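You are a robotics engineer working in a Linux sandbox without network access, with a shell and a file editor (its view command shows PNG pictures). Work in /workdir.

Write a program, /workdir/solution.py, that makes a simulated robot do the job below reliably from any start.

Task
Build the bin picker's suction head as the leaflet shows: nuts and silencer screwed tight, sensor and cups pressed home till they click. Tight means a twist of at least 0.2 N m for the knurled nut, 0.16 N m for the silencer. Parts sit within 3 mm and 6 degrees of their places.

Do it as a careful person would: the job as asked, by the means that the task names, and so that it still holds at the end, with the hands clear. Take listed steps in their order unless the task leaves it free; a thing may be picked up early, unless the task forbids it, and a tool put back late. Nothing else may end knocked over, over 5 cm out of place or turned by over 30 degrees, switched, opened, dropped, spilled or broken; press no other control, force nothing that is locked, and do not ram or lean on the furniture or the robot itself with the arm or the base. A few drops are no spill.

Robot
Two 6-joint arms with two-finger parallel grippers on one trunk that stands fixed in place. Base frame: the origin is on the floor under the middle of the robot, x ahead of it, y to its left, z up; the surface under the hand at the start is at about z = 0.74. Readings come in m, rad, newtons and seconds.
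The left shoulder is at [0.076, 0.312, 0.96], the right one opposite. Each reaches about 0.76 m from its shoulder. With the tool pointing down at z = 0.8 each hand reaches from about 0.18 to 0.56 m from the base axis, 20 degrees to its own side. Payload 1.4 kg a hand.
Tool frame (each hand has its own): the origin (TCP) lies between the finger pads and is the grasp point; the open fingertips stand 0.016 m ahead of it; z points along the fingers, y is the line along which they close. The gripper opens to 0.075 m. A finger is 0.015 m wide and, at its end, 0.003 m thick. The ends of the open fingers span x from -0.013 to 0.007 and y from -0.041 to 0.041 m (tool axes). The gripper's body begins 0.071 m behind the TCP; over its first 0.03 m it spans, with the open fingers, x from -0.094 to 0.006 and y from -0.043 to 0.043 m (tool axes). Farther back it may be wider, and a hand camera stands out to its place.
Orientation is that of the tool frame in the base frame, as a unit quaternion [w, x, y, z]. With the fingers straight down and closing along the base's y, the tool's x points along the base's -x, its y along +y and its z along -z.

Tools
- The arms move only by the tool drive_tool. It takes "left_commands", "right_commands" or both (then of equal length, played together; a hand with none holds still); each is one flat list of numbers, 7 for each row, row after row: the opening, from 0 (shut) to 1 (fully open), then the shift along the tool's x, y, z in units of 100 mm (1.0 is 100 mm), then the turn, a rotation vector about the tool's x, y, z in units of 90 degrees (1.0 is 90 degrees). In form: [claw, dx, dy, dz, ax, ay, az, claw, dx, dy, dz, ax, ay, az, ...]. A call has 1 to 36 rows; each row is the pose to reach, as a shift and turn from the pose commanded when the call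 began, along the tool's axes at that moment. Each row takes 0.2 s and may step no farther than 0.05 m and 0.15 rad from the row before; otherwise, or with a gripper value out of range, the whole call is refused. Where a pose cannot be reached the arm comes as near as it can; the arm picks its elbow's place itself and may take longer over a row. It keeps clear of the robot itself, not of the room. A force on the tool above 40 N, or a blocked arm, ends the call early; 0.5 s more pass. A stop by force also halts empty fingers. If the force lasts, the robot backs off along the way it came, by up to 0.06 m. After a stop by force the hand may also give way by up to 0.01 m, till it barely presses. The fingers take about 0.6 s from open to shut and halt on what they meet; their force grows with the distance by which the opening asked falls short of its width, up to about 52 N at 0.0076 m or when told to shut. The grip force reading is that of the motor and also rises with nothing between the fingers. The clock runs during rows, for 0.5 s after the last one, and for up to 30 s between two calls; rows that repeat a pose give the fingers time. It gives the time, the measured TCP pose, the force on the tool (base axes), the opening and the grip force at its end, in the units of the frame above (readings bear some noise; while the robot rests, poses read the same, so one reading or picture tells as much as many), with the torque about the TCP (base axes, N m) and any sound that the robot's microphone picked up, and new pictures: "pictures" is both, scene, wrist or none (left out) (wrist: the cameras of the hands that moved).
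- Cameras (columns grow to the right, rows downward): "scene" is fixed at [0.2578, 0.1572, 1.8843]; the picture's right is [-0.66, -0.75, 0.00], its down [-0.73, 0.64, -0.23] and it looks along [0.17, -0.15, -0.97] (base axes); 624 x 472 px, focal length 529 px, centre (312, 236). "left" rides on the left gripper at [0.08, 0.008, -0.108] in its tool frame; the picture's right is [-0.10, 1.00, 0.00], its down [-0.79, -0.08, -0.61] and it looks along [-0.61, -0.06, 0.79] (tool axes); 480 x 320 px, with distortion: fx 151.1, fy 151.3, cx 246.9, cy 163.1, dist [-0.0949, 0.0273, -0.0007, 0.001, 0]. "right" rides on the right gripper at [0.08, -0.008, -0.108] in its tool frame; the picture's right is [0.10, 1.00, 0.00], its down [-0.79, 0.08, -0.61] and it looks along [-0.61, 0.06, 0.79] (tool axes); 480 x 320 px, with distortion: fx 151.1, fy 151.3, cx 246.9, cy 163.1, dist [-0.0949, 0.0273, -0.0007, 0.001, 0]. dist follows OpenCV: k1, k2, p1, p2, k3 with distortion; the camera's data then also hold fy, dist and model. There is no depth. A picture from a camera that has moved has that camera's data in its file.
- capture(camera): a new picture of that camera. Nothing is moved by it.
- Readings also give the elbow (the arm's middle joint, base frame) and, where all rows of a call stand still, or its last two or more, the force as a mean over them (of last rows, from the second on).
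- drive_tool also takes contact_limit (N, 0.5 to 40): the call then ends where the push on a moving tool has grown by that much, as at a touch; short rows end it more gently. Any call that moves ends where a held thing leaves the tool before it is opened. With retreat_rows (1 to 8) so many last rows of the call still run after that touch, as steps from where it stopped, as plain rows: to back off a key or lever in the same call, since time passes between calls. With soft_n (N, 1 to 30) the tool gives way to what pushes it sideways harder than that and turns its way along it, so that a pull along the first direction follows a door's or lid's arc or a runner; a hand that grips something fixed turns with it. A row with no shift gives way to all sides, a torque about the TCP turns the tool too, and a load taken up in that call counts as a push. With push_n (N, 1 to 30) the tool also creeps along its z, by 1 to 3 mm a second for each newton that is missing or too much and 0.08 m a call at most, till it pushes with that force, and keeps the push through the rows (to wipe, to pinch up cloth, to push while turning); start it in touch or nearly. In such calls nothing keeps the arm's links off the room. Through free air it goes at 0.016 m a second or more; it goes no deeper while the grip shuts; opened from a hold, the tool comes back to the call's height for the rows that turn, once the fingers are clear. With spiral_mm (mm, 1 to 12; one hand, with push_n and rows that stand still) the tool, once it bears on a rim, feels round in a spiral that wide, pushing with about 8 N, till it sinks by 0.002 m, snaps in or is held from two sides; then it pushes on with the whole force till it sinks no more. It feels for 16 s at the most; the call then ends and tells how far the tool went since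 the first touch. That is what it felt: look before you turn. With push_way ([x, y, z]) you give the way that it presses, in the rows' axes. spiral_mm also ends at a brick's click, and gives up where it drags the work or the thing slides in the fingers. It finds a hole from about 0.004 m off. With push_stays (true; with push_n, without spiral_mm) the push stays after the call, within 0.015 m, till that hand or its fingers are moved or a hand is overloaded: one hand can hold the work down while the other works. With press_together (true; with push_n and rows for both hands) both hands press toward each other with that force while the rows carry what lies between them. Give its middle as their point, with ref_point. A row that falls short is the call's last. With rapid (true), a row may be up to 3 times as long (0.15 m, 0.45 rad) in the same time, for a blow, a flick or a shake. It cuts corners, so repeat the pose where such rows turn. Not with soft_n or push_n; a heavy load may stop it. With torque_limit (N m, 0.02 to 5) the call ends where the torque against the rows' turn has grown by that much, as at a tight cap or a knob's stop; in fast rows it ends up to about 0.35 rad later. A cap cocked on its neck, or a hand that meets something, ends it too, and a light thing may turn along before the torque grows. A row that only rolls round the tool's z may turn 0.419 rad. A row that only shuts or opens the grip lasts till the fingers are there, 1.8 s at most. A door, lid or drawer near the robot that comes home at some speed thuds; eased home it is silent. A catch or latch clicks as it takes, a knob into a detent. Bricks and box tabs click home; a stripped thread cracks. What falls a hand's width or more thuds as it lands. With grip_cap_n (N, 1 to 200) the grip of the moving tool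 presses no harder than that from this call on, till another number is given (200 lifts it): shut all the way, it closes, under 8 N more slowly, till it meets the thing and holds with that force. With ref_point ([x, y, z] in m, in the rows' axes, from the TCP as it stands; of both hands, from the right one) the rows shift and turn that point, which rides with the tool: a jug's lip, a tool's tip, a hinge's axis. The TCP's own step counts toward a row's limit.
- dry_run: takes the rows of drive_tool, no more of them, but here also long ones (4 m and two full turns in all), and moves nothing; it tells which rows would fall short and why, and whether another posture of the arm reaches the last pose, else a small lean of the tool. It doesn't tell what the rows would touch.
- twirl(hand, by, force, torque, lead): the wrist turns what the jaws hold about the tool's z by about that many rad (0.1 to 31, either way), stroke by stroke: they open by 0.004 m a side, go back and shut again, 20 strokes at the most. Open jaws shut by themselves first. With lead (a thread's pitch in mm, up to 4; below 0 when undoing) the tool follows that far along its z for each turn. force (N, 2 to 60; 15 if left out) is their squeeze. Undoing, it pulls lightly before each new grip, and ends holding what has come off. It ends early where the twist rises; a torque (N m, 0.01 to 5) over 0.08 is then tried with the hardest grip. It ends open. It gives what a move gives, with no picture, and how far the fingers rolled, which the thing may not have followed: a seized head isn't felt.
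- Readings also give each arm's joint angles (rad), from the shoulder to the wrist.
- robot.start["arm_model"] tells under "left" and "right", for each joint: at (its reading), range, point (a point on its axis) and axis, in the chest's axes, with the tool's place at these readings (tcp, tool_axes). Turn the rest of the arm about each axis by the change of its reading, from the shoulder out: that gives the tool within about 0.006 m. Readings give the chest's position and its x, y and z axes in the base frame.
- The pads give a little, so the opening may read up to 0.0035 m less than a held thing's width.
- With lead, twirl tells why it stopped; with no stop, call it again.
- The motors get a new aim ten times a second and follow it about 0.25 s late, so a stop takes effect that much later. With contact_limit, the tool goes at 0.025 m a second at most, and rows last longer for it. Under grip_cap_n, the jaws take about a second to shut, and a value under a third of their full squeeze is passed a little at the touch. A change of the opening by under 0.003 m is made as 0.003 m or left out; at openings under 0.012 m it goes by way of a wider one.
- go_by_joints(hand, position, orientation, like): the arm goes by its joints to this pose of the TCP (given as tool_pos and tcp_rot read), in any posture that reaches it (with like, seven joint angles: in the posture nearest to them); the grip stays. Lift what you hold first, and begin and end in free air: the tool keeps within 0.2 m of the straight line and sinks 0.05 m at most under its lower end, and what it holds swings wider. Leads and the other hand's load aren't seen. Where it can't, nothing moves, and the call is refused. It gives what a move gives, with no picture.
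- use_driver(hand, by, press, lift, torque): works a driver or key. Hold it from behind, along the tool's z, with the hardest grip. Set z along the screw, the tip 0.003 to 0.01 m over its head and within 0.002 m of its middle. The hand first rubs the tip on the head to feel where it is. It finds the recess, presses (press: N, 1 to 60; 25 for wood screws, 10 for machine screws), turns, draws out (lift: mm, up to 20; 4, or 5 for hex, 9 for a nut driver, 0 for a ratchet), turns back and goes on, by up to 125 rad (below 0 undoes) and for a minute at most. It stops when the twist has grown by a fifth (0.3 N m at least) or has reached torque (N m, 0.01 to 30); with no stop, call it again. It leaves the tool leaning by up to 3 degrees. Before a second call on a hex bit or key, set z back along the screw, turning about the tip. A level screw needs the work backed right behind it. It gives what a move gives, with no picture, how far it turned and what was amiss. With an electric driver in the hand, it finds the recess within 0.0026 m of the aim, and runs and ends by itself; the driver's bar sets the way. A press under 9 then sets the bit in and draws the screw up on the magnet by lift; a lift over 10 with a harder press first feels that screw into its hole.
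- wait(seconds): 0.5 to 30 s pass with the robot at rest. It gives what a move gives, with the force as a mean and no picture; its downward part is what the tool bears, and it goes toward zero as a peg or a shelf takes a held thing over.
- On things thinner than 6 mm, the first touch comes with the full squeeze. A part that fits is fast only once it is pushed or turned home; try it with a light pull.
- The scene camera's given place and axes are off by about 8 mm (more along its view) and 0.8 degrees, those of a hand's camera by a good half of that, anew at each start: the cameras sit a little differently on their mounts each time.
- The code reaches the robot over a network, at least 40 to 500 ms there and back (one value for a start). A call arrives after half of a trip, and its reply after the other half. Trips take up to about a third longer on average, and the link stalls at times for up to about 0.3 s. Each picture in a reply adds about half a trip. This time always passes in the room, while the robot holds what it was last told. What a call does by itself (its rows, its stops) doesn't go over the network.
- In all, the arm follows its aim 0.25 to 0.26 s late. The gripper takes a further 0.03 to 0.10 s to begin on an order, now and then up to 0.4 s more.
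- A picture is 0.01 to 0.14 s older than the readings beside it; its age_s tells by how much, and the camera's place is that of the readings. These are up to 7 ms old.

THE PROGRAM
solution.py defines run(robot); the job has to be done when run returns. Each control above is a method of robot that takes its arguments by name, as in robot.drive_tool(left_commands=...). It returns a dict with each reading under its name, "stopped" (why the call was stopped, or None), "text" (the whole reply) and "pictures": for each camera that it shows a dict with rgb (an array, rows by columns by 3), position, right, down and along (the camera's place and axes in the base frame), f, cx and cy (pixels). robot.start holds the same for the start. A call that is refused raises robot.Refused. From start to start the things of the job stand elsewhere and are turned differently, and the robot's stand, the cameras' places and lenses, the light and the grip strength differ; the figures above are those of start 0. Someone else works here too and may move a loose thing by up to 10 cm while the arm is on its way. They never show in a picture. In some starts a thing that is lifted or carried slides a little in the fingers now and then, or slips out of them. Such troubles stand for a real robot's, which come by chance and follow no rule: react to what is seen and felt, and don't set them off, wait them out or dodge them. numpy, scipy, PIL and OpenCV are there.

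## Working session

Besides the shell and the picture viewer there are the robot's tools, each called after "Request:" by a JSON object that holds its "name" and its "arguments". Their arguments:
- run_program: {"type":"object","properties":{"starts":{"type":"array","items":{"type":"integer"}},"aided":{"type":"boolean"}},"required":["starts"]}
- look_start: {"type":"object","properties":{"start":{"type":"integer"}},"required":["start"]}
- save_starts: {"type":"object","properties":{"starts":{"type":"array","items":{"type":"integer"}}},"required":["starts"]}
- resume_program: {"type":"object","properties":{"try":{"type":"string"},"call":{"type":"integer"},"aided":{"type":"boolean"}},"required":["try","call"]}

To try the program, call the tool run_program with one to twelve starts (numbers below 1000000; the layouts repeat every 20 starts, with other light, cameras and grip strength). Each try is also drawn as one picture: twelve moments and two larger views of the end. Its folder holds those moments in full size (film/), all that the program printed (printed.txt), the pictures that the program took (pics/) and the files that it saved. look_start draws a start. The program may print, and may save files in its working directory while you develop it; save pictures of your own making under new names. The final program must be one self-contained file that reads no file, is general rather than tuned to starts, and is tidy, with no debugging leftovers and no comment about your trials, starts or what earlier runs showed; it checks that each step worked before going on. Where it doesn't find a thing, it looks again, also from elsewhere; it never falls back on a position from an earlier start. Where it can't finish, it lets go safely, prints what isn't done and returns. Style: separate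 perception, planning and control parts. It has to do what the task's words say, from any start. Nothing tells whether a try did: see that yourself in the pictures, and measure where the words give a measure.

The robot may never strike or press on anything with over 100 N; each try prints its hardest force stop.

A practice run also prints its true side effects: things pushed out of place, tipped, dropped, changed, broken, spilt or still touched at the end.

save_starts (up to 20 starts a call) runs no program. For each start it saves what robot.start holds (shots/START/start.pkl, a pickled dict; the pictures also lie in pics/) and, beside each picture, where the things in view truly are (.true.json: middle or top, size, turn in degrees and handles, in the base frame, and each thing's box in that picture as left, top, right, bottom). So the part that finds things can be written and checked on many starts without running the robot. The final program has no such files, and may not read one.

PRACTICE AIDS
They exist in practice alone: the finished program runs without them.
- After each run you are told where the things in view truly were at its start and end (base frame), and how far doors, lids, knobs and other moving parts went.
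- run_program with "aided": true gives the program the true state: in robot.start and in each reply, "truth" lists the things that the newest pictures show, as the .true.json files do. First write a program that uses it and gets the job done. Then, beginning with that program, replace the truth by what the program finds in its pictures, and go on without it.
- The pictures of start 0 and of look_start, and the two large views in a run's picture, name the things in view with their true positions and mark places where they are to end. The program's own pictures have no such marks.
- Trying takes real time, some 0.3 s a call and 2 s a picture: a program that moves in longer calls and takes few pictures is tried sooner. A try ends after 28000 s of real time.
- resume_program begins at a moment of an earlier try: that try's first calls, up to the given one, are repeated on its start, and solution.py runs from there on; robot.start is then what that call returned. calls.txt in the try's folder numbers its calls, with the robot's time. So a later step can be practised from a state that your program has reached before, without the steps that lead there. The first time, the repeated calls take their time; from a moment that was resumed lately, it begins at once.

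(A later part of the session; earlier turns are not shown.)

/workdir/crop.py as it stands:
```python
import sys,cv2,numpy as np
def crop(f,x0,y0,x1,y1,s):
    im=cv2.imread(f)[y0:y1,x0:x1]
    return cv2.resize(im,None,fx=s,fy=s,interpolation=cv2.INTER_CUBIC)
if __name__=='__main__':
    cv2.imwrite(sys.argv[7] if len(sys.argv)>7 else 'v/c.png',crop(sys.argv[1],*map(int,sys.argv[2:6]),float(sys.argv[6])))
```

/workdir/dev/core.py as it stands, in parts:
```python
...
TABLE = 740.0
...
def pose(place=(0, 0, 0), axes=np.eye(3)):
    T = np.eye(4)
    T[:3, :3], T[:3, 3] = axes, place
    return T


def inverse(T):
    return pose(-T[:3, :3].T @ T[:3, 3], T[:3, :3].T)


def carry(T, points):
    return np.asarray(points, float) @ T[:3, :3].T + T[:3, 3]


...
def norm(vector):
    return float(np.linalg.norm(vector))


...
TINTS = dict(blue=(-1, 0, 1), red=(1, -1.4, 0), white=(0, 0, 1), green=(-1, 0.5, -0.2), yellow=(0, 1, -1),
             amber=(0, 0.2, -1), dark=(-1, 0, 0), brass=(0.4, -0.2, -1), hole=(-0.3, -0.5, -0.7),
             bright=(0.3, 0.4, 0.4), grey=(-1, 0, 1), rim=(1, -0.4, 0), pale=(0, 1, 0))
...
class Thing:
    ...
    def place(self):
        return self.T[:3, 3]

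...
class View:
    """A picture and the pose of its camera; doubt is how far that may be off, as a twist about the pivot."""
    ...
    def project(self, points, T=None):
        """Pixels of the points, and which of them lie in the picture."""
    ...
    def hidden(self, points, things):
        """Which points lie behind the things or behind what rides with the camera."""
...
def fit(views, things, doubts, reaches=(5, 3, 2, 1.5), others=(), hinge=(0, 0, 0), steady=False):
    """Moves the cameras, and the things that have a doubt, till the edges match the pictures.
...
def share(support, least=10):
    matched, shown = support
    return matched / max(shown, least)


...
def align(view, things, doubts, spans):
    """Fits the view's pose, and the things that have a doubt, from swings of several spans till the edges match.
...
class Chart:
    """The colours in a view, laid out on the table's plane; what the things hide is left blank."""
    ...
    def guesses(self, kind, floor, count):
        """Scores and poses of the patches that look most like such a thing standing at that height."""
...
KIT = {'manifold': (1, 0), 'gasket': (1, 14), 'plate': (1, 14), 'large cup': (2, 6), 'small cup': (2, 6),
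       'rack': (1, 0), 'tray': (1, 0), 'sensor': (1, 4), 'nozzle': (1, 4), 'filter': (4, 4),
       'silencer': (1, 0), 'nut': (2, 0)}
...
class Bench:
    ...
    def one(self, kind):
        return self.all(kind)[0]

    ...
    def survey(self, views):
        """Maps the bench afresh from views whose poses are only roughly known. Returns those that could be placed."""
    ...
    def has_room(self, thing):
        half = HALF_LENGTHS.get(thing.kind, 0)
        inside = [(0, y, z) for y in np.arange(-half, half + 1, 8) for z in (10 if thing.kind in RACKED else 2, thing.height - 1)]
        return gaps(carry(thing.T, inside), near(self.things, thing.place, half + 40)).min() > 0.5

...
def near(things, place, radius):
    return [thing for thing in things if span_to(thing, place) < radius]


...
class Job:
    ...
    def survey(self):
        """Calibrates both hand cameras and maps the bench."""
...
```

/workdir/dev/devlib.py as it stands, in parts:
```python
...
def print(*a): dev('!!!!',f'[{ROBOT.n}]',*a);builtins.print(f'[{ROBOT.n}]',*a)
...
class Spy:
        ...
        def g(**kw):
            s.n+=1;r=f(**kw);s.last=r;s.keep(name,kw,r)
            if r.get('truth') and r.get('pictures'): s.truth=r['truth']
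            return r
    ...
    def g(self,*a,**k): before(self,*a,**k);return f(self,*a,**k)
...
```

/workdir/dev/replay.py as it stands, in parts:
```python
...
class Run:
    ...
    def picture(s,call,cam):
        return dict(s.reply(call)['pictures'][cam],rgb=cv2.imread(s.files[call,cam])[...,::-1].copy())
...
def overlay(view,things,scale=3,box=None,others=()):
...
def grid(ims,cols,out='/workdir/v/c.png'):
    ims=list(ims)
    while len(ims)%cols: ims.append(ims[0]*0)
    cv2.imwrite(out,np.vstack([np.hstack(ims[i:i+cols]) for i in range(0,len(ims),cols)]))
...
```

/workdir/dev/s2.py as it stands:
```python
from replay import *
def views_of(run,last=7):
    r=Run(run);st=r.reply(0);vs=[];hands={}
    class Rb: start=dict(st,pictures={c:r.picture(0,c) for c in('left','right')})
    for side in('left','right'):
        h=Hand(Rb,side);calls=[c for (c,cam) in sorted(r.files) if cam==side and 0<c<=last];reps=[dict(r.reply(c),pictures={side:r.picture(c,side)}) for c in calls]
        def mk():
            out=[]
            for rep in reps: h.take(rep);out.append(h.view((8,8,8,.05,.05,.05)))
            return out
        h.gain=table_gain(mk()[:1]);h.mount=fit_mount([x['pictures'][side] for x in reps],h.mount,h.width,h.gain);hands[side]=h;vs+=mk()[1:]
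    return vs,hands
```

```bash
cd /workdir && grep -n -A32 "fit ('small cup', 20)" runs/024_start6/dev.txt | cut -c1-230 | head -60; echo; grep -B6 -A8 "Trying again" runs/024_start14/dev.txt | cut -c1-230;  echo; grep -B6 -A8 "Trying again" runs/024_start16/dev.txt | cut -c1-230; cat dev/replay.py dev/crop.py
```

```text
421:######## fit ('small cup', 20) call 339 t=1203 cpu=66 real=1176
422----- pick small cup [479.0 440.5 746.0] l c=2.3 ln=33 h=59>[-34]
423-[340] l move q=0.93 sur=[0.4 -1.7 0.1] small cup:0.03 w=39.6 F=[0.0 -0.9 1.1] Mz=-0.02 off=[0.3 -1.6 -1.7] [-0.1 0.2 -0.1] TRUE=[476 416 763] 0/-90 e-t=[3.3 24.0 0.0]
424-[340] l move q=0.95 sur=[-0.0 0.1 0.0] small cup:0.26 w=39.6 F=[0.0 -0.9 1.1] Mz=-0.02 off=[0.3 -1.5 -1.6] [-0.1 0.2 -0.1] TRUE=[476 416 763] 0/-90 e-t=[3.3 24.0 0.0]
425-!!!! [340] Trying again, as the small cup is not where it was.
426-######## recover (array([479.0, 440.5, 746.0]),) call 340 t=1210 cpu=68 real=1181
427-[341] l move q=-1.00 sur=[0.0 0.0 0.0]  w=74.6 F=[-3.1 -1.0 -2.9] Mz=0.04 off=[0.8 -0.0 1.0] [0.2 -0.2 0.1]
428-[342] l move q=-1.00 sur=[0.0 0.0 0.0]  w=74.6 F=[1.2 1.2 0.6] Mz=0.00 off=[-0.2 -0.2 -0.2] [-0.2 0.0 -0.1]
429-[343] l move q=0.94 sur=[-0.1 0.6 -1.1]  w=74.6 F=[0.1 0.1 0.5] Mz=0.00 off=[0.3 0.8 -0.7] [-0.9 -0.5 0.4]
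430:######## fit ('small cup', 20) call 343 t=1222 cpu=70 real=1191
431----- pick small cup [650.8 -217.6 746.0] r c=3.0 ln=48 h=8>[56]
432-[344] l move w=74.6 F=[1.3 1.1 0.4] Mz=-0.02 off=[1.3 -0.6 0.1] [-0.1 -0.2 -0.2]
433-[345] r move q=-1.00 sur=[0.0 0.0 0.0] small cup:-1.00 w=39.7 F=[0.5 -0.2 1.4] Mz=-0.01 off=[0.2 0.4 -2.2] [-0.0 0.1 0.1] TRUE=[565  29 845] 0/-116 e-t=[83.7 -247.7 -82.0]
434-[345] r move q=-1.00 sur=[0.0 0.0 0.0] small cup:-1.00 w=39.7 F=[0.5 -0.2 1.4] Mz=-0.01 off=[0.2 0.4 -2.2] [-0.0 0.1 0.1] TRUE=[565  29 845] 0/-116 e-t=[83.7 -247.7 -82.0]
435-!!!! [345] Trying again, as the small cup is not where it was.
436-######## recover (array([650.8, -217.6, 746.0]),) call 345 t=1234 cpu=71 real=1199
437-[346] r move q=0.79 sur=[-0.1 0.1 0.6]  w=74.7 F=[-10.0 -1.1 -2.9] Mz=0.00 off=[0.4 -0.1 2.3] [0.2 -0.2 -0.0]
438-[347] r move q=0.68 sur=[-0.7 -0.5 0.1]  w=74.7 F=[1.6 0.5 0.8] Mz=0.00 off=[0.1 -0.6 -2.2] [-0.2 -0.1 -0.0]
439-[348] r move q=0.66 sur=[1.4 2.7 -1.1]  w=74.7 F=[-1.9 0.6 -1.4] Mz=0.01 off=[2.3 2.0 -1.3] [0.2 0.4 -0.1]
440:######## fit ('small cup', 20) call 348 t=1246 cpu=77 real=1212
441----- pick small cup [474.7 457.8 746.0] l c=3.6 ln=33 h=81>[-34]
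442-[349] r move w=74.7 F=[0.4 -1.0 -0.2] Mz=0.01 off=[0.8 0.5 -1.0] [0.2 -0.3 0.2]
443-[350] l move q=0.84 sur=[1.0 0.8 -0.8] small cup:0.18 w=39.6 F=[-1.0 0.1 0.0] Mz=-0.03 off=[0.4 -0.1 -2.5] [-0.3 0.4 0.0] TRUE=[476 416 763] 0/-90 e-t=[-0.9 41.3 0.0]
444-[350] l move q=0.86 sur=[-0.0 0.1 -0.1] small cup:0.29 w=39.6 F=[-1.0 0.1 0.0] Mz=-0.03 off=[0.4 -0.0 -2.6] [-0.4 0.4 0.0] TRUE=[476 416 763] 0/-90 e-t=[-0.9 41.3 0.0]
445-!!!! [350] Trying again, as the small cup is not where it was.
446-######## recover (array([474.7, 457.8, 746.0]),) call 350 t=1261 cpu=78 real=1221
447-[351] l move q=0.94 sur=[-0.2 0.5 1.9]  w=74.6 F=[-1.0 -1.4 -0.4] Mz=0.02 off=[-1.2 0.1 1.1] [-0.2 0.1 -0.2]
448:######## fit ('small cup', 20) call 351 t=1266 cpu=79 real=1226
449----- pick small cup [475.9 414.7 746.0] l c=1.4 ln=33 h=15>[-34]
450-[352] l move q=1.00 sur=[-1.0 -0.8 0.3] small cup:0.68 w=39.9 F=[-3.5 -1.5 0.3] Mz=0.07 off=[-2.0 -0.9 -1.6] [-0.1 -0.4 -0.2] TRUE=[476 416 763] 0/-90 e-t=[-0.6 -0.2 -0.5]
451-[353] l settle q=0.97 sur=[-0.2 0.7 -0.4] small cup:0.65 w=39.9 F=[0.0 -0.1 0.8] Mz=0.03 off=[-0.0 0.3 -0.5] [0.0 -0.2 -0.1] TRUE=[476 416 763] 0/-90 e-t=[-0.5 -0.6 -0.4]
452-[354] l pick q=0.99 sur=[-0.5 0.7 -0.1] small cup:0.75 w=25.2 F=[-0.5 -0.4 0.9] Mz=0.00 TRUE=[476 417 763] 1/-91 e-t=[-0.5 -1.5 0.2]
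453-[355] l move q=0.75 sur=[0.2 -0.6 0.3]  w=25.4 F=[-1.0 0.0 1.6] Mz=-0.02 off=[1.0 -0.9 0.3] [-0.0 0.3 0.2] TRUE=[566  69 875] 1/-140 e-t=[0.4 -0.4 0.3]
454-      load q=0.88 moved=[-0.0 -0.0 -0.3] [0.0 0.0 -0.0] foot=[567.4 69.4 858.0] rv=[-0.1 0.2 -49.7] e-t=[0.4 -0.4 0.0]
455-[356] l settle q=0.74 sur=[-0.2 -0.5 -0.2]  w=25.4 F=[1.9 -0.6 0.5] Mz=-0.01 off=[0.4 -0.9 -0.5] [0.0 0.2 -0.1] TRUE=[566  69 861] 1/-141 e-t=[-0.2 -0.4 -0.5]
456-      load q=0.84 moved=[0.0 -0.0 -0.0] [-0.0 -0.0 0.0] foot=[566.8 69.4 843.4] rv=[-0.1 0.2 -50.0] e-t=[-0.2 -0.4 -0.6]
457-[357] l enter q=0.81 sur=[0.2 -0.1 0.2]  w=25.4 F=[-1.5 -0.5 0.2] Mz=-0.03 off=[-0.1 -0.3 -4.6] [-0.1 0.5 0.0] TRUE=[565  70 849] 1/-140 e-t=[0.2 -0.9 -0.7]
458-      load q=0.72 moved=[-0.0 0.0 -0.1] [0.0 0.0 0.0] foot=[566.1 70.0 831.2] rv=[-0.3 0.4 -49.9] e-t=[0.2 -0.8 -0.8]
459-      TEXT ['heard: snap']
460-[358] l press_home q=0.74 sur=[-0.1 -0.3 0.2]  w=25.4 F=[-3.4 2.1 -0.2] Mz=0.01 off=[-0.3 -0.7 -0.4] [-0.1 0.0 -0.2] TRUE=[565  69 845] 0/-140 e-t=[0.1 -0.2 -0.4]
461-[359] l release q=0.75 sur=[0.0 0.3 -0.2] small cup:0.79 w=35.4 F=[0.0 0.1 -1.1] Mz=0.05 off=[0.9 -0.6 2.5] [-0.1 -0.0 -0.1] TRUE=[565  69 845] 0/-140 e-t=[0.3 0.3 -0.2]
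462-######## fit ('large cup', -60) call 359 t=1298 cpu=84 real=1258
463----- pick large cup [475.3 354.7 746.0] l c=2.6 ln=42 h=7>[-51]
464-[360] l move q=0.99 sur=[0.2 1.0 -0.2] large cup:0.91 w=49.4 F=[0.9 -0.5 1.9] Mz=-0.04 off=[-0.9 0.6 -2.6] [-0.1 -0.1 0.1] TRUE=[476 354 763] 0/-90 e-t=[-0.4 -0.4 -0.1]
465-[361] l settle q=0.98 sur=[0.5 -0.2 -0.3] large cup:0.83 w=49.4 F=[-0.5 0.5 1.0] Mz=-0.03 off=[-1.5 0.3 -0.7] [-0.0 0.3 -0.0] TRUE=[476 354 763] 0/-90 e-t=[-0.3 -0.6 -0.2]
466-[362] l pick q=0.98 sur=[0.1 -0.2 -0.1] large cup:0.89 w=34.1 F=[-0.2 0.2 0.6] Mz=0.01 TRUE=[476 353 763] 0/-89 e-t=[-0.4 0.3 0.1]
467-[363] l move q=0.88 sur=[0.0 -0.8 -0.2]  w=34.3 F=[-0.9 0.2 0.3] Mz=0.02 off=[1.1 -0.9 -0.9] [0.5 0.4 0.2] TRUE=[567 -11 874] 0/-148 e-t=[-0.6 -0.2 0.1]
468-      load q=0.93 moved=[0.0 0.0 -0.1] [0.0 0.0 0.0] foot=[567.7 -10.2 856.9] rv=[0.3 0.6 -58.7] e-t=[-0.5 -0.2 -0.1]
469-[364] l settle q=0.75 sur=[-0.1 0.6 -0.0]  w=34.3 F=[1.4 -0.9 0.5] Mz=0.03 off=[0.2 0.8 1.7] [0.4 0.1 0.3] TRUE=[566  -9 862] 0/-148 e-t=[-0.3 -0.5 0.6]
470-      load q=0.93 moved=[0.0 0.0 0.2] [0.0 0.0 0.0] foot=[567.0 -8.6 845.8] rv=[0.3 0.3 -58.7] e-t=[-0.3 -0.5 0.8]
471-[365] l enter q=0.80 sur=[1.3 0.9 0.6]  w=34.3 F=[-0.8 0.2 3.9] Mz=-0.05 off=[1.5 1.0 2.3] [-0.3 -0.3 0.0] TRUE=[567  -9 855] 1/-149 e-t=[0.1 -0.6 0.3]
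472-      load q=0.96 moved=[0.0 0.0 -0.1] [0.0 0.0 0.0] foot=[568.5 -8.9 838.2] rv=[-0.1 -0.5 -59.0] e-t=[0.1 -0.6 0.2]
473-[366] l enter w=34.3 F=[-0.7 0.5 -1.1] Mz=0.00 off=[0.9 0.1 2.2] [-0.2 -0.1 0.0]
474-[367] l settle q=0.77 sur=[0.1 0.2 -0.5]  w=34.3 F=[-0.4 1.1 -0.2] Mz=-0.05 off=[-0.2 2.0 -2.1] [-0.1 -0.1 0.2] TRUE=[566  -8 859] 1/-149 e-t=[-0.6 -0.5 -0.0]
475-      load q=1.00 moved=[0.0 0.0 -0.1] [0.0 0.0 -0.0] foot=[566.8 -7.7 841.9] rv=[0.0 -0.1 -58.8] e-t=[-0.6 -0.5 -0.1]
476-[368] l settle q=0.75 sur=[-0.1 0.3 0.2]  w=34.3 F=[-6.5 3.4 -1.6] Mz=0.00 off=[-0.5 1.3 1.2] [0.1 -0.1 -0.1] TRUE=[565  -9 862] 1/-149 e-t=[0.0 -0.2 0.2]
477-      load q=0.89 moved=[0.0 0.0 0.1] [0.0 0.0 0.0] foot=[566.4 -8.4 845.3] rv=[0.1 0.0 -59.1] e-t=[0.0 -0.2 0.3]
478-[369] l settle q=0.81 sur=[-0.2 0.3 0.6]  w=34.3 F=[-10.7 5.3 -1.3] Mz=0.00 off=[1.0 0.8 2.2] [0.0 -0.0 -0.1] TRUE=[567 -10 862] 1/-149 e-t=[-0.5 0.3 1.2]
479-      load q=0.85 moved=[0.0 0.0 -0.1] [0.0 0.0 -0.0] foot=[567.9 -8.9 846.1] rv=[0.0 -0.0 -59.0] e-t=[-0.5 0.3 1.1]
480-[370] l settle q=0.77 sur=[0.2 -0.3 -0.5]  w=34.3 F=[1.5 -0.3 0.5] Mz=0.00 off=[0.4 0.0 0.5] [0.1 -0.1 -0.1] TRUE=[566 -11 861] 1/-149 e-t=[-0.1 0.5 0.5]

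[357] l press_home q=0.71 sur=[-0.4 -0.9 0.2]  w=25.9 F=[-8.1 4.8 -1.8] Mz=0.04 off=[0.8 -0.5 -1.0] [0.3 -0.3 0.0] TRUE=[567  29 845] 0/-118 e-t=[-0.5 0.1 -1.0]
[358] l release q=0.69 sur=[-0.6 -0.6 -0.4] small cup:0.68 w=35.7 F=[-10.9 4.5 -1.9] Mz=0.06 off=[-0.1 0.3 0.6] [0.1 0.0 -0.3] TRUE=[567  29 845] 0/-118 e-t=[-1.4 0.6 -0.6]
######## fit ('small cup', 20) call 358 t=1163 cpu=69 real=1179
---- pick small cup [482.4 452.9 746.0] l c=4.2 ln=30 h=90>[-34]
[359] l move q=0.95 sur=[2.1 0.5 -0.8] small cup:0.33 w=39.8 F=[0.3 0.1 0.2] Mz=-0.05 off=[1.5 0.1 -0.4] [-0.0 0.0 0.3] TRUE=[476 416 763] 0/-90 e-t=[8.6 35.0 0.0]
[359] l move q=0.98 sur=[-0.2 -0.4 -0.0] small cup:0.21 w=39.8 F=[0.3 0.1 0.2] Mz=-0.05 off=[1.2 -0.3 -0.5] [-0.1 -0.2 0.2] TRUE=[476 416 763] 0/-90 e-t=[8.6 35.0 0.0]
!!!! [359] Trying again, as the small cup is not where it was.
######## recover (array([482.4, 452.9, 746.0]),) call 359 t=1171 cpu=70 real=1184
[360] l move q=0.94 sur=[0.6 -1.6 0.9]  w=74.8 F=[-2.9 -1.0 -0.7] Mz=-0.01 off=[0.7 -1.9 2.5] [-0.2 -0.0 -0.1]
######## fit ('small cup', 20) call 360 t=1176 cpu=71 real=1188
---- pick small cup [475.3 416.0 746.0] l c=1.3 ln=30 h=16>[-34]
[361] l move q=0.99 sur=[-0.5 -1.9 0.6] small cup:0.73 w=39.9 F=[-0.2 -0.5 0.8] Mz=0.02 off=[-1.5 -2.3 -0.2] [0.1 -0.7 -0.1] TRUE=[476 416 763] 0/-90 e-t=[0.3 -0.5 -0.3]
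[362] l settle q=0.99 sur=[0.1 -0.2 -0.3] small cup:0.66 w=39.9 F=[0.5 0.3 -0.6] Mz=0.03 off=[0.1 -0.3 -1.1] [-0.1 -0.2 0.3] TRUE=[476 416 763] 0/-90 e-t=[0.3 -0.3 -0.3]
[363] l pick q=0.97 sur=[-0.1 0.9 -0.2] small cup:0.77 w=25.3 F=[0.0 -0.2 0.4] Mz=-0.08 TRUE=[476 416 763] 0/-90 e-t=[0.3 -0.3 -0.0]
[364] l move q=0.74 sur=[-0.2 -0.5 0.0]  w=25.5 F=[0.3 -0.3 1.1] Mz=0.04 off=[0.8 0.3 -1.0] [0.1 -0.1 0.2] TRUE=[566  70 874] 1/-140 e-t=[0.4 -0.2 -0.0]

[373] l press_home q=0.95 sur=[-0.0 0.3 -0.6]  w=25.6 F=[6.6 -3.1 0.4] Mz=-0.14 off=[0.1 -0.5 -0.0] [0.3 -0.4 -0.3] TRUE=[617 -20 845] 0/-114 e-t=[-1.3 -0.9 -0.0]
[374] l release q=0.81 sur=[-0.4 -0.5 -0.3] small cup:0.77 w=35.6 F=[0.8 -0.4 -0.8] Mz=0.03 off=[1.0 -1.1 2.1] [-0.0 0.1 0.2] TRUE=[617 -20 845] 0/-114 e-t=[-1.6 -0.6 0.3]
######## fit ('small cup', 20) call 374 t=1240 cpu=60 real=1195
---- pick small cup [651.0 421.1 746.0] l c=2.5 ln=45 h=12>[-37]
[375] l move q=-1.00 sur=[0.0 0.0 0.0] small cup:-1.00 w=40.3 F=[0.1 0.3 0.7] Mz=-0.05 off=[0.6 -0.4 -0.9] [0.0 0.3 0.1] TRUE=[526 366 763] 0/-90 e-t=[119.7 55.9 0.0]
[375] l move q=-1.00 sur=[0.0 0.0 0.0] small cup:-1.00 w=40.3 F=[0.1 0.3 0.7] Mz=-0.05 off=[0.6 -0.4 -0.9] [0.0 0.3 0.1] TRUE=[526 366 763] 0/-90 e-t=[119.7 55.9 0.0]
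!!!! [375] Trying again, as the small cup is not where it was.
######## recover (array([651.0, 421.1, 746.0]),) call 375 t=1247 cpu=61 real=1200
[376] l move q=0.94 sur=[1.8 -0.6 0.8]  w=74.9 F=[1.9 0.3 -0.2] Mz=0.02 off=[3.9 -1.7 0.9] [-0.9 -0.8 -0.1]
[377] l move q=0.96 sur=[0.1 1.0 -0.4]  w=74.9 F=[-2.7 -0.3 -0.8] Mz=0.03 off=[0.4 1.8 2.0] [-0.2 -0.5 0.6]
######## fit ('small cup', 20) call 377 t=1256 cpu=63 real=1208
---- pick small cup [528.4 366.2 746.0] l c=2.5 ln=45 h=8>[-37]
[378] l move q=1.00 sur=[0.8 0.3 0.9] small cup:0.54 w=40.0 F=[0.2 0.0 1.7] Mz=-0.02 off=[0.6 0.4 -0.4] [-0.5 -0.4 -0.0] TRUE=[526 366 763] 0/-90 e-t=[-2.4 1.8 -0.2]
[379] l settle q=1.00 sur=[0.4 0.0 0.2] small cup:0.59 w=40.0 F=[-1.4 -0.2 1.9] Mz=0.01 off=[-0.6 -0.2 -1.2] [-0.3 0.3 0.1] TRUE=[526 366 763] 0/-90 e-t=[-2.4 1.4 -0.1]
[380] l pick q=1.00 sur=[0.3 -0.9 -0.3] small cup:0.82 w=25.2 F=[-1.1 -0.2 1.1] Mz=0.02 TRUE=[527 366 763] 1/-93 e-t=[-3.4 1.3 0.2]
import sys,glob,pickle,cv2,numpy as np,types
sys.path.insert(0,'/workdir/dev')
from core import *
np.set_printoptions(suppress=True,linewidth=220,formatter={"float":lambda x:f"{x:.1f}"},legacy="1.25")
class Run:
    def __init__(s,d):
        s.d=d if d.startswith('/') else '/workdir/runs/'+d
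        s.LOG,s.LOOKS=pickle.load(open(s.d+'/log.pkl','rb'))[:2]
        s.n0=s.LOG[0][1].get('n0',0);s.files={}
        for cam in('left','right','scene'):
            fs=sorted(glob.glob(f'{s.d}/pics/*_{cam}.png'),key=lambda f:int(f.split('/')[-1].split('_')[0]))
            cs=[i+s.n0 for i,l in enumerate(s.LOG) if cam in l[2].get('pictures',{})]
            for c,f in zip(cs[::-1],fs[::-1]): s.files[c,cam]=f
    def reply(s,call): return s.LOG[call-s.n0][2]
    def picture(s,call,cam):
        return dict(s.reply(call)['pictures'][cam],rgb=cv2.imread(s.files[call,cam])[...,::-1].copy())
    def rec(s,call): return [r for r in s.LOOKS if r['call']==call][-1]
    def scene(s,r,key='true'):
        b=Bench();b.things=[Thing(k,T) for k,T,h in r['things']]
        for i,(t,(k,T,h)) in enumerate(zip(b.things,r['things'])):
            t.fitted=h
            if key=='true': t.T=r['after'][i]
        h=Hand.__new__(Hand);h.side=r['side'];h.picture=s.picture(r['call'],r['side'])
        h.mount,h.gain,h.width,h.grip,h.read,h.lag=[r[k] for k in('mount','gain','width','grip','read','lag')]
        h.grip=r.get('grip2',h.grip) if key=='true' else h.grip
        h.load=None if r['load'] is None else b.things[r['load']]
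        h.drift=types.SimpleNamespace(looks=[0,0,0],learn=lambda*a:None);h.put(r.get(key,r['pred']))
        return b,h,{b.things[i]:d for i,d in r['loose'].items()}
def overlay(view,things,scale=3,box=None,others=()):
    im=np.clip(view.image,0,255).astype(np.uint8)[...,::-1]
    im=cv2.resize(im,None,fx=scale,fy=scale,interpolation=cv2.INTER_CUBIC)
    e=Edges(view,things,others);o,sh=e.seek(1.5)
    for p,a,b in zip(e.pixels,o,sh):
        cv2.circle(im,tuple(np.round((p+0.5)*scale*16-8).astype(int)),16,(0,255,0) if b>5 and abs(a)<0.8 else(255,0,255),-1,cv2.LINE_AA,4)
    if 'dist' in view.picture: im=im[::-1,::-1]
    if box: im=im[box[1]*scale:box[3]*scale,box[0]*scale:box[2]*scale]
    return np.ascontiguousarray(im)
def grid(ims,cols,out='/workdir/v/c.png'):
    ims=list(ims)
    while len(ims)%cols: ims.append(ims[0]*0)
    cv2.imwrite(out,np.vstack([np.hstack(ims[i:i+cols]) for i in range(0,len(ims),cols)]))
def show(run,calls,cols=2,scale=2,box=None,draw=True):
    ims=[]
    for c in calls:
        b,h,l=run.scene(run.rec(c));v=h.view((0,)*6)
        if h.load: v.riders=v.riders[:1]
        im=overlay(v,b.things if draw else [],scale,box);cv2.putText(im,str(c),(3,14),0,0.5,(0,255,255),1);ims.append(im)
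    grid(ims,cols)
if __name__=='__main__':
    show(Run(sys.argv[1]),[abs(int(a)) for a in sys.argv[5:]],int(sys.argv[2]),int(sys.argv[3]),eval(sys.argv[4]),not sys.argv[5].startswith('-'))
from replay import *
def crops(run,calls,size=56,scale=6,both=True,cols=4):
    ims=[]
    for c in calls:
        rec=run.rec(c);b,h,l=run.scene(rec);v=h.view((0,)*6);v.riders=v.riders[:1];t=h.load or next(iter(l))
        p=v.project(carry(t.T,[(0,0,t.height/2)]))[0][0];x,y=int(479-p[0]),int(319-p[1]);x=min(max(x,size//2),480-size//2);y=min(max(y,size//2),320-size//2)
        box=(x-size//2,y-size//2,x+size//2,y+size//2)
        for things in ([[],b.things] if both else [b.things]):
            im=overlay(v,things,scale,box);cv2.putText(im,str(c),(3,14),0,0.5,(0,255,255),1);ims.append(im)
    grid(ims,cols)
if __name__=='__main__': crops(Run(sys.argv[1]),map(int,sys.argv[3:]),int(sys.argv[2]),330//int(sys.argv[2]))
```

```bash
cd /workdir && cat dev/s3.py; grep -h SURVEY runs/024_start*/dev.txt | cut -c1-420; ls runs | wc -l; du -sh runs; df -h /workdir | tail -1
```

```text
from s2 import *
import time
NAMES={'filter cartridge':'filter','ejector nozzle':'nozzle','gasket':'gasket','cup plate':'plate','knurled nut':'nut','silencer':'silencer','proximity sensor':'sensor','large suction cup':'large cup','small suction cup':'small cup'}
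def score(b,s):
    truth=pickle.load(open(f'/workdir/dev/truth{s%20}.pkl','rb'));o=np.array([50,-50,0])*(s%20==16)
    M=pose(np.array([565.5,49.5,740])+o);G=M@inverse(b.one('manifold').T);out=[]
    ts=[(NAMES[t['name']],np.array(t['centre'])*1e3) for t in truth if t['name'] in NAMES]+[('rack',np.array([476,-285,740])+o),('tray',np.array([476,385,740])+o)]
    for t in b.things[1:]:
        d=min([carry(G,t.place)[:2]-p[:2] for k,p in ts if k==t.kind],key=norm);out.append(f'{t.kind[:3]}({d[0]:.0f},{d[1]:.0f})')
    print('  gauge',b.one('manifold').place-M[:3,3],round(yaw_of(b.one('manifold').T)/DEG,1),'missing',b.missing(),*out)
import core
_fit=core.fit
def fit2(views,things,doubts,*a,**k):
    r=_fit(views,things,doubts,*a,**k)
    if k.get('steady'): SEEN.setdefault(things[0].kind,[]).append((round(share(r[things[0]],25),2),*map(int,things[0].place[:2])))
    return r
core.fit=fit2;SEEN={}
if __name__=='__main__':
  for s in map(int,sys.argv[2:]):
    vs,hands=views_of(f'{sys.argv[1]}_start{s}');t0=time.time();b=Bench();print('== start',s)
    p=b.survey(vs);print(len(p),time.time()-t0);score(b,s)
    for k,v in SEEN.items():
      if k in('nut','silencer','nozzle','sensor','filter'): print('   ',k,*sorted(v)[::-1][:{'filter':4,'nut':4}.get(k,2)],end=';')
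    SEEN.clear()
SURVEY [567.2 51.0 740.0] -0.4 gasket[-0.8 -1.2] plate[0.5 -0.2] large cup[0.1 -0.3] large cup[-0.0 0.5] small cup[-2.2 -1.2] small cup[0.6 -2.1] sensor[-0.0 -0.8] nozzle[-0.5 -0.9] filter[-0.6 -1.0] filter[-0.8 -0.5] filter[-0.5 -0.9] filter[-0.6 -0.8] silencer[0.2 -0.6] nut[-0.0 -0.1] nut[0.6 -0.1]
SURVEY [567.6 45.2 740.0] -0.5 gasket[-0.7 -1.6] plate[0.1 0.1] large cup[0.1 0.2] large cup[-0.7 0.5] small cup[-1.3 -2.2] small cup[0.0 -1.3] sensor[0.1 -1.6] nozzle[-0.5 -1.3] filter[0.0 -1.4] filter[-0.2 -1.3] filter[-0.1 -1.5] filter[-0.3 -1.3] silencer[-0.2 -0.5] nut[0.2 -0.1] nut[-0.3 0.0]
SURVEY [564.8 54.3 740.0] 1.4 gasket[-0.7 -1.2] plate[0.1 -0.3] large cup[-0.2 -0.2] large cup[-1.1 1.9] small cup[-1.4 -2.4] small cup[0.1 -2.5] sensor[-0.1 -1.1] nozzle[-0.6 -0.8] filter[-0.5 -0.6] filter[-0.3 -0.8] filter[-0.4 -0.9] silencer[-0.1 -0.3] nut[-0.3 -0.8] nut[-0.5 -0.8] filter[-0.3 -0.6]
SURVEY [566.2 52.0 740.0] 1.1 gasket[-1.1 -1.4] plate[0.3 0.0] large cup[0.2 0.1] large cup[-0.5 -0.3] small cup[-0.7 -2.2] small cup[0.3 -1.9] sensor[-0.7 -0.9] nozzle[-0.8 -0.8] filter[-0.6 -0.9] filter[-1.1 -0.9] filter[-1.0 -0.3] filter[-0.8 -1.3] silencer[0.0 -0.6] nut[0.1 -0.1] nut[-0.1 0.3]
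SURVEY [565.6 51.8 740.0] 0.3 gasket[-0.3 -1.9] plate[0.3 -0.2] large cup[-0.5 0.2] large cup[0.0 -0.7] sensor[-0.1 -2.0] nozzle[-0.2 -1.7] filter[0.3 -2.4] filter[0.2 -1.9] filter[0.1 -1.9] silencer[-0.0 -1.7] nut[-0.3 -0.0] nut[-0.5 0.1] filter[-0.0 -2.3] small cup[-1.4 2.2] small cup[8.6 35.0]
SURVEY [617.9 -1.1 740.0] -0.4 gasket[-0.7 -1.3] plate[-0.0 0.5] large cup[-0.7 0.6] large cup[-1.2 0.6] small cup[-0.2 2.4] small cup[119.7 55.9] sensor[0.8 -2.0] nozzle[-0.4 -1.0] filter[-0.4 -1.3] filter[-0.4 -1.0] filter[-0.5 -0.9] filter[-0.8 -0.9] silencer[-0.3 -0.8] nut[-0.4 0.2] nut[0.2 -0.1]
SURVEY [567.0 50.0 740.0] 0.0 gasket[-0.7 -1.0] plate[-0.4 0.0] large cup[-1.0 -0.3] large cup[-1.3 -0.1] small cup[0.7 -1.8] small cup[-0.8 -2.5] sensor[-0.4 -0.7] nozzle[-0.5 -0.9] filter[-0.6 -0.8] filter[-0.3 -0.5] filter[-0.7 -0.7] filter[-0.6 -1.0] silencer[0.1 -1.0] nut[0.1 0.1] nut[-0.2 0.2]
SURVEY [566.6 50.3 740.0] 0.2 gasket[-0.9 -1.1] plate[0.2 0.1] large cup[0.1 -0.1] large cup[-0.7 0.2] small cup[-0.7 -2.5] sensor[-0.1 -0.8] nozzle[-0.7 -0.8] filter[-0.7 -0.5] filter[-0.5 -0.9] filter[-0.7 -0.8] filter[-0.2 0.1] silencer[0.3 0.3] nut[-0.6 -0.0] nut[0.3 -0.2] small cup[3.3 24.0]
SURVEY [567.1 48.1 740.0] -0.3 gasket[-0.9 -0.9] plate[0.2 -0.4] large cup[0.0 0.1] large cup[0.1 -1.2] small cup[-0.2 -2.6] small cup[0.1 -2.5] sensor[-0.6 -0.7] nozzle[-0.4 -0.9] filter[-0.3 -0.6] filter[-0.0 -1.0] filter[-0.3 -0.8] filter[-0.5 -0.7] silencer[0.3 -0.1] nut[-0.4 0.1] nut[-0.6 0.2]
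SURVEY [566.7 51.2 740.0] 0.5 gasket[-0.7 -1.2] plate[0.5 -0.2] large cup[0.2 -0.7] large cup[-0.7 -0.5] small cup[0.7 3.5] small cup[0.1 -2.5] sensor[-0.8 -0.3] nozzle[-0.5 -0.8] filter[-0.6 -0.4] filter[-0.7 -0.5] filter[-0.3 -1.0] filter[-0.6 -0.7] silencer[0.4 -0.5] nut[0.2 -0.2] nut[-0.9 -0.6]
66
1.6G	runs
/dev/vda        252G  3.4G   78G   5% /
```

```bash
cd /workdir/dev && cat s2.py && cat > s4.py <<'E'
from s2 import *
import core,sys
from replay import overlay,grid
ims=[]
for run in sys.argv[2:]:
    vs,hands=views_of(run);b=Bench();p=b.survey(vs)
    s=int(run.split('start')[1]);o=np.array([50,-50,0])*(s%20==16)
    G=b.one('manifold').T@inverse(pose(np.array([565.5,49.5,740])+o))
    b.things=[t for t in b.things if t.kind!='small cup']+[Thing('small cup',G@pose(np.array([476,y,746])+o)) for y in (292,416)]
    for v in p:
      for t in b.things[-2:]:
        px,ins=v.project(carry(t.T,[(0,0,17)]))
        if not ins[0] or v.hidden(carry(t.T,[(0,0,34)]),[])[0] or norm(v.eye-t.place)>330: continue
        size=48;x,y=int(479-px[0,0]),int(319-px[0,1]);x=min(max(x,size//2),480-size//2);y=min(max(y,size//2),320-size//2)
        box=(x-size//2,y-size//2,x+size//2,y+size//2)
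        for th in ([],b.things): ims.append(overlay(v,th,5,box))
grid(ims,int(sys.argv[1]))
E
python3 s4.py 6 024_start6 024_start14 024_start16
```

```text
from replay import *
def views_of(run,last=7):
    r=Run(run);st=r.reply(0);vs=[];hands={}
    class Rb: start=dict(st,pictures={c:r.picture(0,c) for c in('left','right')})
    for side in('left','right'):
        h=Hand(Rb,side);calls=[c for (c,cam) in sorted(r.files) if cam==side and 0<c<=last];reps=[dict(r.reply(c),pictures={side:r.picture(c,side)}) for c in calls]
        def mk():
            out=[]
            for rep in reps: h.take(rep);out.append(h.view((8,8,8,.05,.05,.05)))
            return out
        h.gain=table_gain(mk()[:1]);h.mount=fit_mount([x['pictures'][side] for x in reps],h.mount,h.width,h.gain);hands[side]=h;vs+=mk()[1:]
    return vs,hands
```

View /workdir/v/c.png

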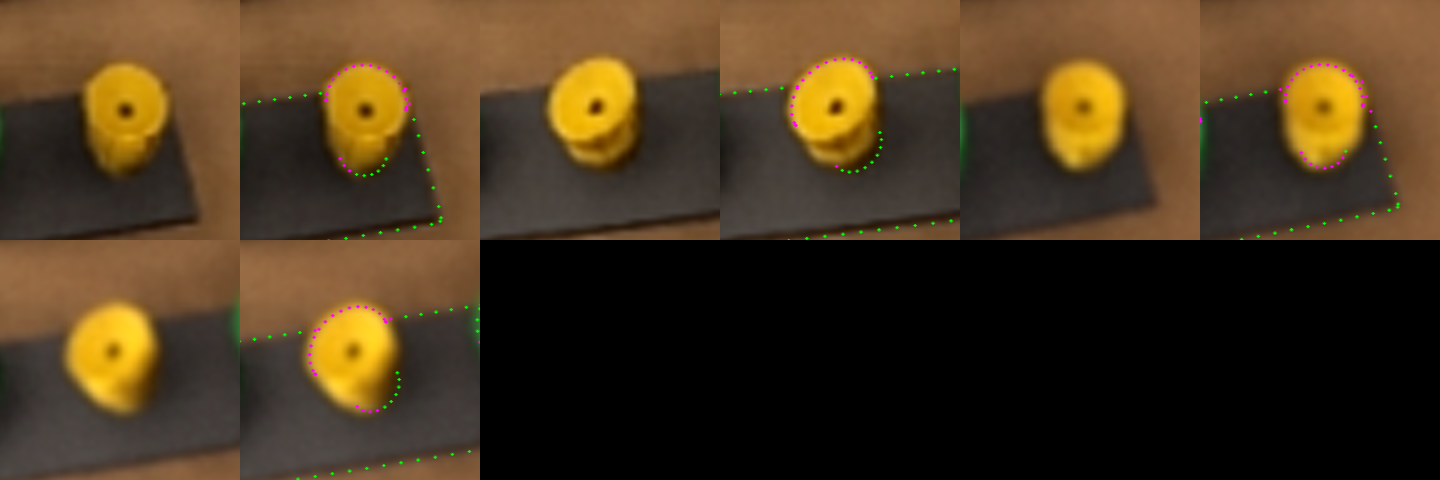

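```bash
cd /workdir/dev && ls ../runs | tr '\n' ' ' && cat > s5.py <<'E'
from s2 import *
import core,sys,collections
NAMES={'filter cartridge':'filter','ejector nozzle':'nozzle','gasket':'gasket','cup plate':'plate','knurled nut':'nut','silencer':'silencer','proximity sensor':'sensor','large suction cup':'large cup','small suction cup':'small cup'}
if len(sys.argv)>2: core.TINTS['amber']=eval(sys.argv[2])
R=collections.defaultdict(list)
for run in sorted(glob.glob('/workdir/runs/02[24]_start*')):
    s=int(run.split('start')[1]);o=np.array([50,-50,0])*(s%20==16)
    try: vs,hands=views_of(run)
    except Exception as e: continue
    b=Bench();p=b.survey(vs)
    G=b.one('manifold').T@inverse(pose(np.array([565.5,49.5,740])+o))
    truth=pickle.load(open(f'/workdir/dev/truth{s%20}.pkl','rb'))
    allth=b.things
    for kind in sys.argv[1].split(','):
        b.things=[t for t in allth if t.kind!=kind]
        ts=[carry(G,np.array(t['centre'])*1e3)[:2] for t in truth if NAMES.get(t['name'])==kind]
        bulky=[t for t in b.things if t.kind in ('manifold','gasket','plate')]
        gs=sorted([g for v in p for g in Chart(v,bulky).guesses(kind,TABLE+KIT[kind][1],2+3*KIT[kind][0])],key=lambda g:-g[0])
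        tried=[]
        for sc,T in gs:
            th=Thing(kind,T)
            if not b.has_room(th) or any(norm(th.place-q)<5 for q in tried): continue
            tried.append(th.place)
            sup=fit(p,[th],{th:(6,6,0,0,0,0)},(4,2.5,1.5),near(b.things,th.place,200),steady=True);tried.append(th.place)
            d=min(norm(th.place[:2]-q) for q in ts)
            R[kind].append((s,sc,share(sup[th],35),d,*th.place[:2],sup[th][1]))
pickle.dump(dict(R),open('s5.pkl','wb'))
for k,v in R.items():
    v=np.array(v);t=v[v[:,3]<7];f=v[v[:,3]>=20]
    print(k,'true n',len(t),'colour',np.percentile(t[:,1],[0,10,50,100]).round(2).tolist(),'edge',np.percentile(t[:,2],[0,10,50,100]).round(2).tolist(),'err',np.percentile(t[:,3],[50,90]).round(1).tolist())
    f=f[np.argsort(-f[:,1]-f[:,2])];print('   false',len(f),[tuple(x[[0,1,2,4,5]].round(2).tolist()) for x in f[:6]])
    t=t[np.argsort(t[:,1]+t[:,2])];print('   worst true',[tuple(x[[0,1,2,4,5]].round(2).tolist()) for x in t[:6]])
E
time python3 s5.py "small cup,large cup,nut,silencer"
```

```text
002_start1 003_start10 004_start15 005_start10 006_start10 006_start3 007_start10 008_start10 009_start10 010_start10 011_start10 012_start10 013_start10 014_start10 015_start10 016_start0 016_start1 016_start2 016_start3 016_start4 016_start5 016_start6 016_start7 016_start8 016_start9 017_start16 017_start18 017_start3 017_start5 017_start7 017_start9 018_start0 018_start1 018_start2 018_start3 019_start0 019_start1 019_start16 019_start2 019_start4 019_start6 019_start7 019_start8 020_start16 021_start16 022_start0 022_start1 022_start10 022_start11 022_start12 022_start13 022_start2 022_start6 022_start8 022_start9 023_start5 024_start0 024_start1 024_start12 024_start13 024_start14 024_start16 024_start17 024_start6 024_start8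 024_start9 
Still running in the background as job /tmp/bash_jobs.1000/6258e835f299 (pid 6152).
```

```bash
tail -n 13 /tmp/bash_jobs.1000/6258e835f299/stdout | cut -c1-330; cat /tmp/bash_jobs.1000/6258e835f299/stderr
```

```text
002_start1 003_start10 004_start15 005_start10 006_start10 006_start3 007_start10 008_start10 009_start10 010_start10 011_start10 012_start10 013_start10 014_start10 015_start10 016_start0 016_start1 016_start2 016_start3 016_start4 016_start5 016_start6 016_start7 016_start8 016_start9 017_start16 017_start18 017_start3 017_sta
   false 402 [(8.0, 0.5, 0.41, 474.07, 445.47), (6.0, 0.51, 0.35, 480.12, 447.96), (6.0, 0.46, 0.4, 481.29, 447.95), (0.0, 0.52, 0.34, 470.99, 270.52), (16.0, 0.22, 0.63, 651.5, 420.09), (13.0, 0.55, 0.3, 463.06, 396.36)]
   worst true [(1.0, 0.55, 0.34, 480.38, 407.42), (13.0, 0.55, 0.45, 471.18, 291.58), (2.0, 0.56, 0.53, 474.93, 288.36), (12.0, 0.53, 0.58, 469.0, 290.65), (16.0, 0.66, 0.45, 530.79, 368.35), (17.0, 0.53, 0.58, 477.98, 413.75)]
large cup true n 80 colour [0.16, 0.74, 0.86, 0.99] edge [0.38, 0.71, 0.81, 1.0] err [0.7, 1.3]
   false 496 [(17.0, 0.54, 0.18, 473.73, 331.76), (1.0, 0.48, 0.23, 471.34, 329.59), (2.0, 0.22, 0.48, 640.87, 112.91), (14.0, 0.43, 0.27, 463.11, 332.23), (8.0, 0.19, 0.5, 626.48, 118.16), (14.0, 0.26, 0.4, 679.2, 140.11)]
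   worst true [(0.0, 0.16, 0.38, 477.23, 350.87), (13.0, 0.43, 0.38, 468.12, 349.47), (13.0, 0.43, 0.52, 469.3, 352.07), (11.0, 0.36, 0.81, 472.66, 352.97), (16.0, 0.24, 0.97, 530.8, 427.81), (10.0, 0.55, 0.77, 480.36, 352.28)]
nut true n 42 colour [0.61, 0.71, 0.93, 1.0] edge [0.62, 0.71, 0.87, 0.94] err [0.4, 0.9]
   false 368 [(10.0, 0.37, 0.46, 641.97, -168.6), (10.0, 0.41, 0.41, 643.06, -175.8), (10.0, 0.25, 0.52, 638.2, -97.46), (12.0, 0.28, 0.45, 715.58, 140.0), (0.0, 0.37, 0.35, 707.56, 257.05), (10.0, 0.36, 0.36, 676.98, 394.38)]
   worst true [(2.0, 0.61, 0.7, 500.66, 125.51), (14.0, 0.75, 0.62, 481.54, 138.26), (9.0, 0.65, 0.72, 493.54, 21.59), (9.0, 0.65, 0.73, 493.23, 21.98), (14.0, 0.82, 0.63, 463.95, 85.06), (9.0, 0.75, 0.73, 509.92, 214.16)]
silencer true n 45 colour [0.53, 0.6, 0.68, 0.8] edge [0.28, 0.69, 0.98, 1.0] err [0.6, 1.4]
   false 112 [(8.0, 0.66, 0.31, 536.6, -61.09), (16.0, 0.65, 0.26, 593.7, 81.78), (16.0, 0.67, 0.23, 590.39, -104.84), (16.0, 0.63, 0.27, 593.61, -117.89), (13.0, 0.62, 0.27, 543.97, -32.29), (13.0, 0.61, 0.27, 540.93, -52.4)]
   worst true [(8.0, 0.7, 0.28, 419.25, -11.3), (9.0, 0.63, 0.39, 384.57, -16.81), (13.0, 0.66, 0.58, 487.62, -23.84), (12.0, 0.61, 0.66, 373.01, -27.41), (9.0, 0.63, 0.71, 385.28, -15.72), (8.0, 0.73, 0.67, 420.57, -18.2)]

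real	10m4.823s
user	15m14.849s
sys	0m13.249s
```

```bash
cd /workdir/dev && cat g3.py; echo ------; cat g4.py; nproc; env | grep -i -E "omp|blas"
```

```text
from g2 import *
C=list(cases(('018','019','022'),sys.argv[1].split(',')));out={}
for run,r in C[::int(sys.argv[2])]:
    b,h,l=run.scene(r);h.grip=g0=r['grip'];h.put(h.true);e0=true_c(run,r['call'],b,h.load)
    if e0 is None or abs(e0).max()>2.5 or h.width<0.8*PARTS[h.load.kind].width: continue
    row=[]
    for s in (0,3,4.5,6):
        h.grip=g1=inverse(h.true)@shifted(h.true@g0,UP*s);h.put(h.true)
        R=[b.inspect_load(h,(0.2,0.2,1.5,0,0.005,0),d) for d in (0,3,6,9,-3)];E=[]
        for q,g in R: h.grip=g;h.put(h.true);E.append(true_c(run,r['call'],b,h.load)[2])
        row.append([[q for q,g in R],E])
    out.setdefault(h.load.kind,[]).append(row)
for k,v in out.items():
    v=np.array(v)
    for pen in (0.03,0.06,0.1):
        j=(v[:,:,0]-pen*np.array([0,1,1,1.5,1.5])).argmax(2);e=np.take_along_axis(v[:,:,1],j[...,None],2)[...,0]
        print(k,len(v),pen,'bad%',(100*np.mean(abs(e)>2,0)).round())
------
from g2 import *
out={}
for run,r in cases(('019','022'),sys.argv[1].split(','),False):
    b,h,l=run.scene(r);t=next(iter(l));v=h.view((0,)*6)
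    s=fit([v],[t],{t:(1.2,1.2,0.8,0,0,0)},(4,2.5,1.5),b.others(t),steady=True)[t];e=true_c(run,r['call'],b,t)
    if e is not None: out.setdefault(t.kind,[]).append((share(s),*e))
for k,v in out.items(): v=np.array(v);print(k,len(v),f'q {v[:,0].mean():.2f} p10 {np.percentile(v[:,0],10):.2f} min {v[:,0].min():.2f}',v[:,1:].mean(0),v[:,1:].std(0))
2
```

```bash
cd /workdir/dev && export OMP_NUM_THREADS=1 OPENBLAS_NUM_THREADS=1 && cat g2.py && cat > sc.py <<'E'
# cached survey views, aligned on the true layout
from s2 import *
import core,os
NAMES={'filter cartridge':'filter','ejector nozzle':'nozzle','gasket':'gasket','cup plate':'plate','knurled nut':'nut','silencer':'silencer','proximity sensor':'sensor','large suction cup':'large cup','small suction cup':'small cup'}
def true_bench(s,truth=None):
    o=np.array([50,-50,0])*(s%20==16);b=Bench()
    b.things=[Thing('manifold',pose(np.array([565.5,49.5,740])+o)),Thing('rack',pose(np.array([476,-285,740])+o)),Thing('tray',pose(np.array([476,385,740])+o))]
    for t in truth or pickle.load(open(f'/workdir/dev/truth{s%20}.pkl','rb')):
        k=NAMES.get(t['name'])
        if k: b.things.append(Thing(k,pose(np.r_[np.array(t['centre'][:2])*1e3,TABLE+KIT[k][1]])))
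    return b
def cached(run):
    f=f'/workdir/dev/cache/{os.path.basename(run)}.pkl';s=int(run.split('start')[1]);b=true_bench(s)
    if not os.path.exists(f):
        vs,_=views_of(run);vs=[v for v in vs if align(v,b.things,{},(0.1,0.2,0))[0]>0.5]
        pickle.dump([(v.picture,v.T,v.image.max()*0+v.image.mean((0,1))/v.picture['rgb'].mean((0,1)),v.riders) for v in vs],open(f,'wb'))
    return s,b,[View(p,T,gain=g,riders=r) for p,T,g,r in pickle.load(open(f,'rb'))]
RUNS=sorted(glob.glob('/workdir/runs/02[24]_start*'))
if __name__=='__main__':
    os.makedirs('cache',exist_ok=True)
    for r in RUNS[int(sys.argv[1])::2]: print(r,len(cached(r)[2]))
E
(python3 sc.py 0 & python3 sc.py 1; wait) | tr '\n' ' ' | sed 's#/workdir/runs/##g'
```

```text
from replay import *
import core
NAMES={'filter cartridge':'filter','ejector nozzle':'nozzle','gasket':'gasket','cup plate':'plate','knurled nut':'nut','silencer':'silencer','proximity sensor':'sensor','large suction cup':'large cup','small suction cup':'small cup'}
def true_c(run,call,b,t):
    ts=[np.array(x['centre'])*1e3 for x in run.reply(call).get('truth',[]) if NAMES.get(x['name'])==t.kind]
    if not ts: return None
    o=np.array([50,-50,0])*(int(run.d.split('start')[-1])%20==16);M=pose(np.array([565.5,49.5,740])+o)@inverse(b.one('manifold').T)
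    c=carry(M@t.T,(0,0,t.height/2));return c-min(ts,key=lambda x:norm(x-c))
def cases(runs,kinds,held=True):
    for d in sorted(sum((glob.glob(f'/workdir/runs/{r}_start*') for r in runs),[])):
        run=Run(d);seen={}
        for r in run.LOOKS:
            i=r['load'] if held else next(iter(r['loose']),None)
            if i is None or r['things'][i][0] not in kinds or (held and 'grip2' not in r): continue
            seen[i]=seen.get(i,0)+1
            if seen[i]>4: continue
            yield run,r
if __name__=='__main__':
  kinds=sys.argv[1].split(',');C=list(cases(('018','019','022'),kinds))
  def ev(tag):
    out={}
    for run,r in C:
        b,h,l=run.scene(r);h.grip=r['grip'];h.put(h.true);e0=true_c(run,r['call'],b,h.load)
        if e0 is None or abs(e0).max()>2.5 or h.width<0.8*PARTS[h.load.kind].width: continue
        g0=h.grip;g,q=b.inspect_load(h,(0.2,0.2,1.5,0,0.005,0));h.grip=g;h.put(h.true);e1=true_c(run,r['call'],b,h.load)
        h.grip=inverse(h.true)@shifted(h.true@g0,UP*6);h.put(h.true)
        g,qn=b.inspect_load(h,(0.2,0.2,1.5,0,0.005,0));g,q2=b.inspect_load(h,(0.2,0.2,6,0,0.005,0),(12,8,5,3,2,1.5));h.grip=g;h.put(h.true);e2=true_c(run,r['call'],b,h.load)
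        out.setdefault(h.load.kind,[]).append((q,e1[2],qn,q2,e2[2],e0[2]))
    for k,v in out.items():
        v=np.array(v);print(tag,k,len(v),f'q {v[:,0].mean():.2f} p10 {np.percentile(v[:,0],10):.2f} | ez {v[:,1].mean():.1f} {v[:,1].std():.2f} max {abs(v[:,1]).max():.1f} (prior {v[:,5].std():.2f}) | slid: narrow q {v[:,2].mean():.2f} wide q {v[:,3].mean():.2f} bad {np.mean(abs(v[:,4])>2):.2f}')
  ev('now')
  if len(sys.argv)>2:
    exec(open(sys.argv[2]).read())
022_start0 4 022_start10 4 022_start12 4 022_start2 4 022_start8 4 024_start0 4 024_start12 4 024_start14 4 024_start17 4 024_start8 4 022_start1 4 022_start11 4 022_start13 4 022_start6 4 022_start9 4 024_start1 4 024_start13 4 024_start16 4 024_start6 4 024_start9 4 
```

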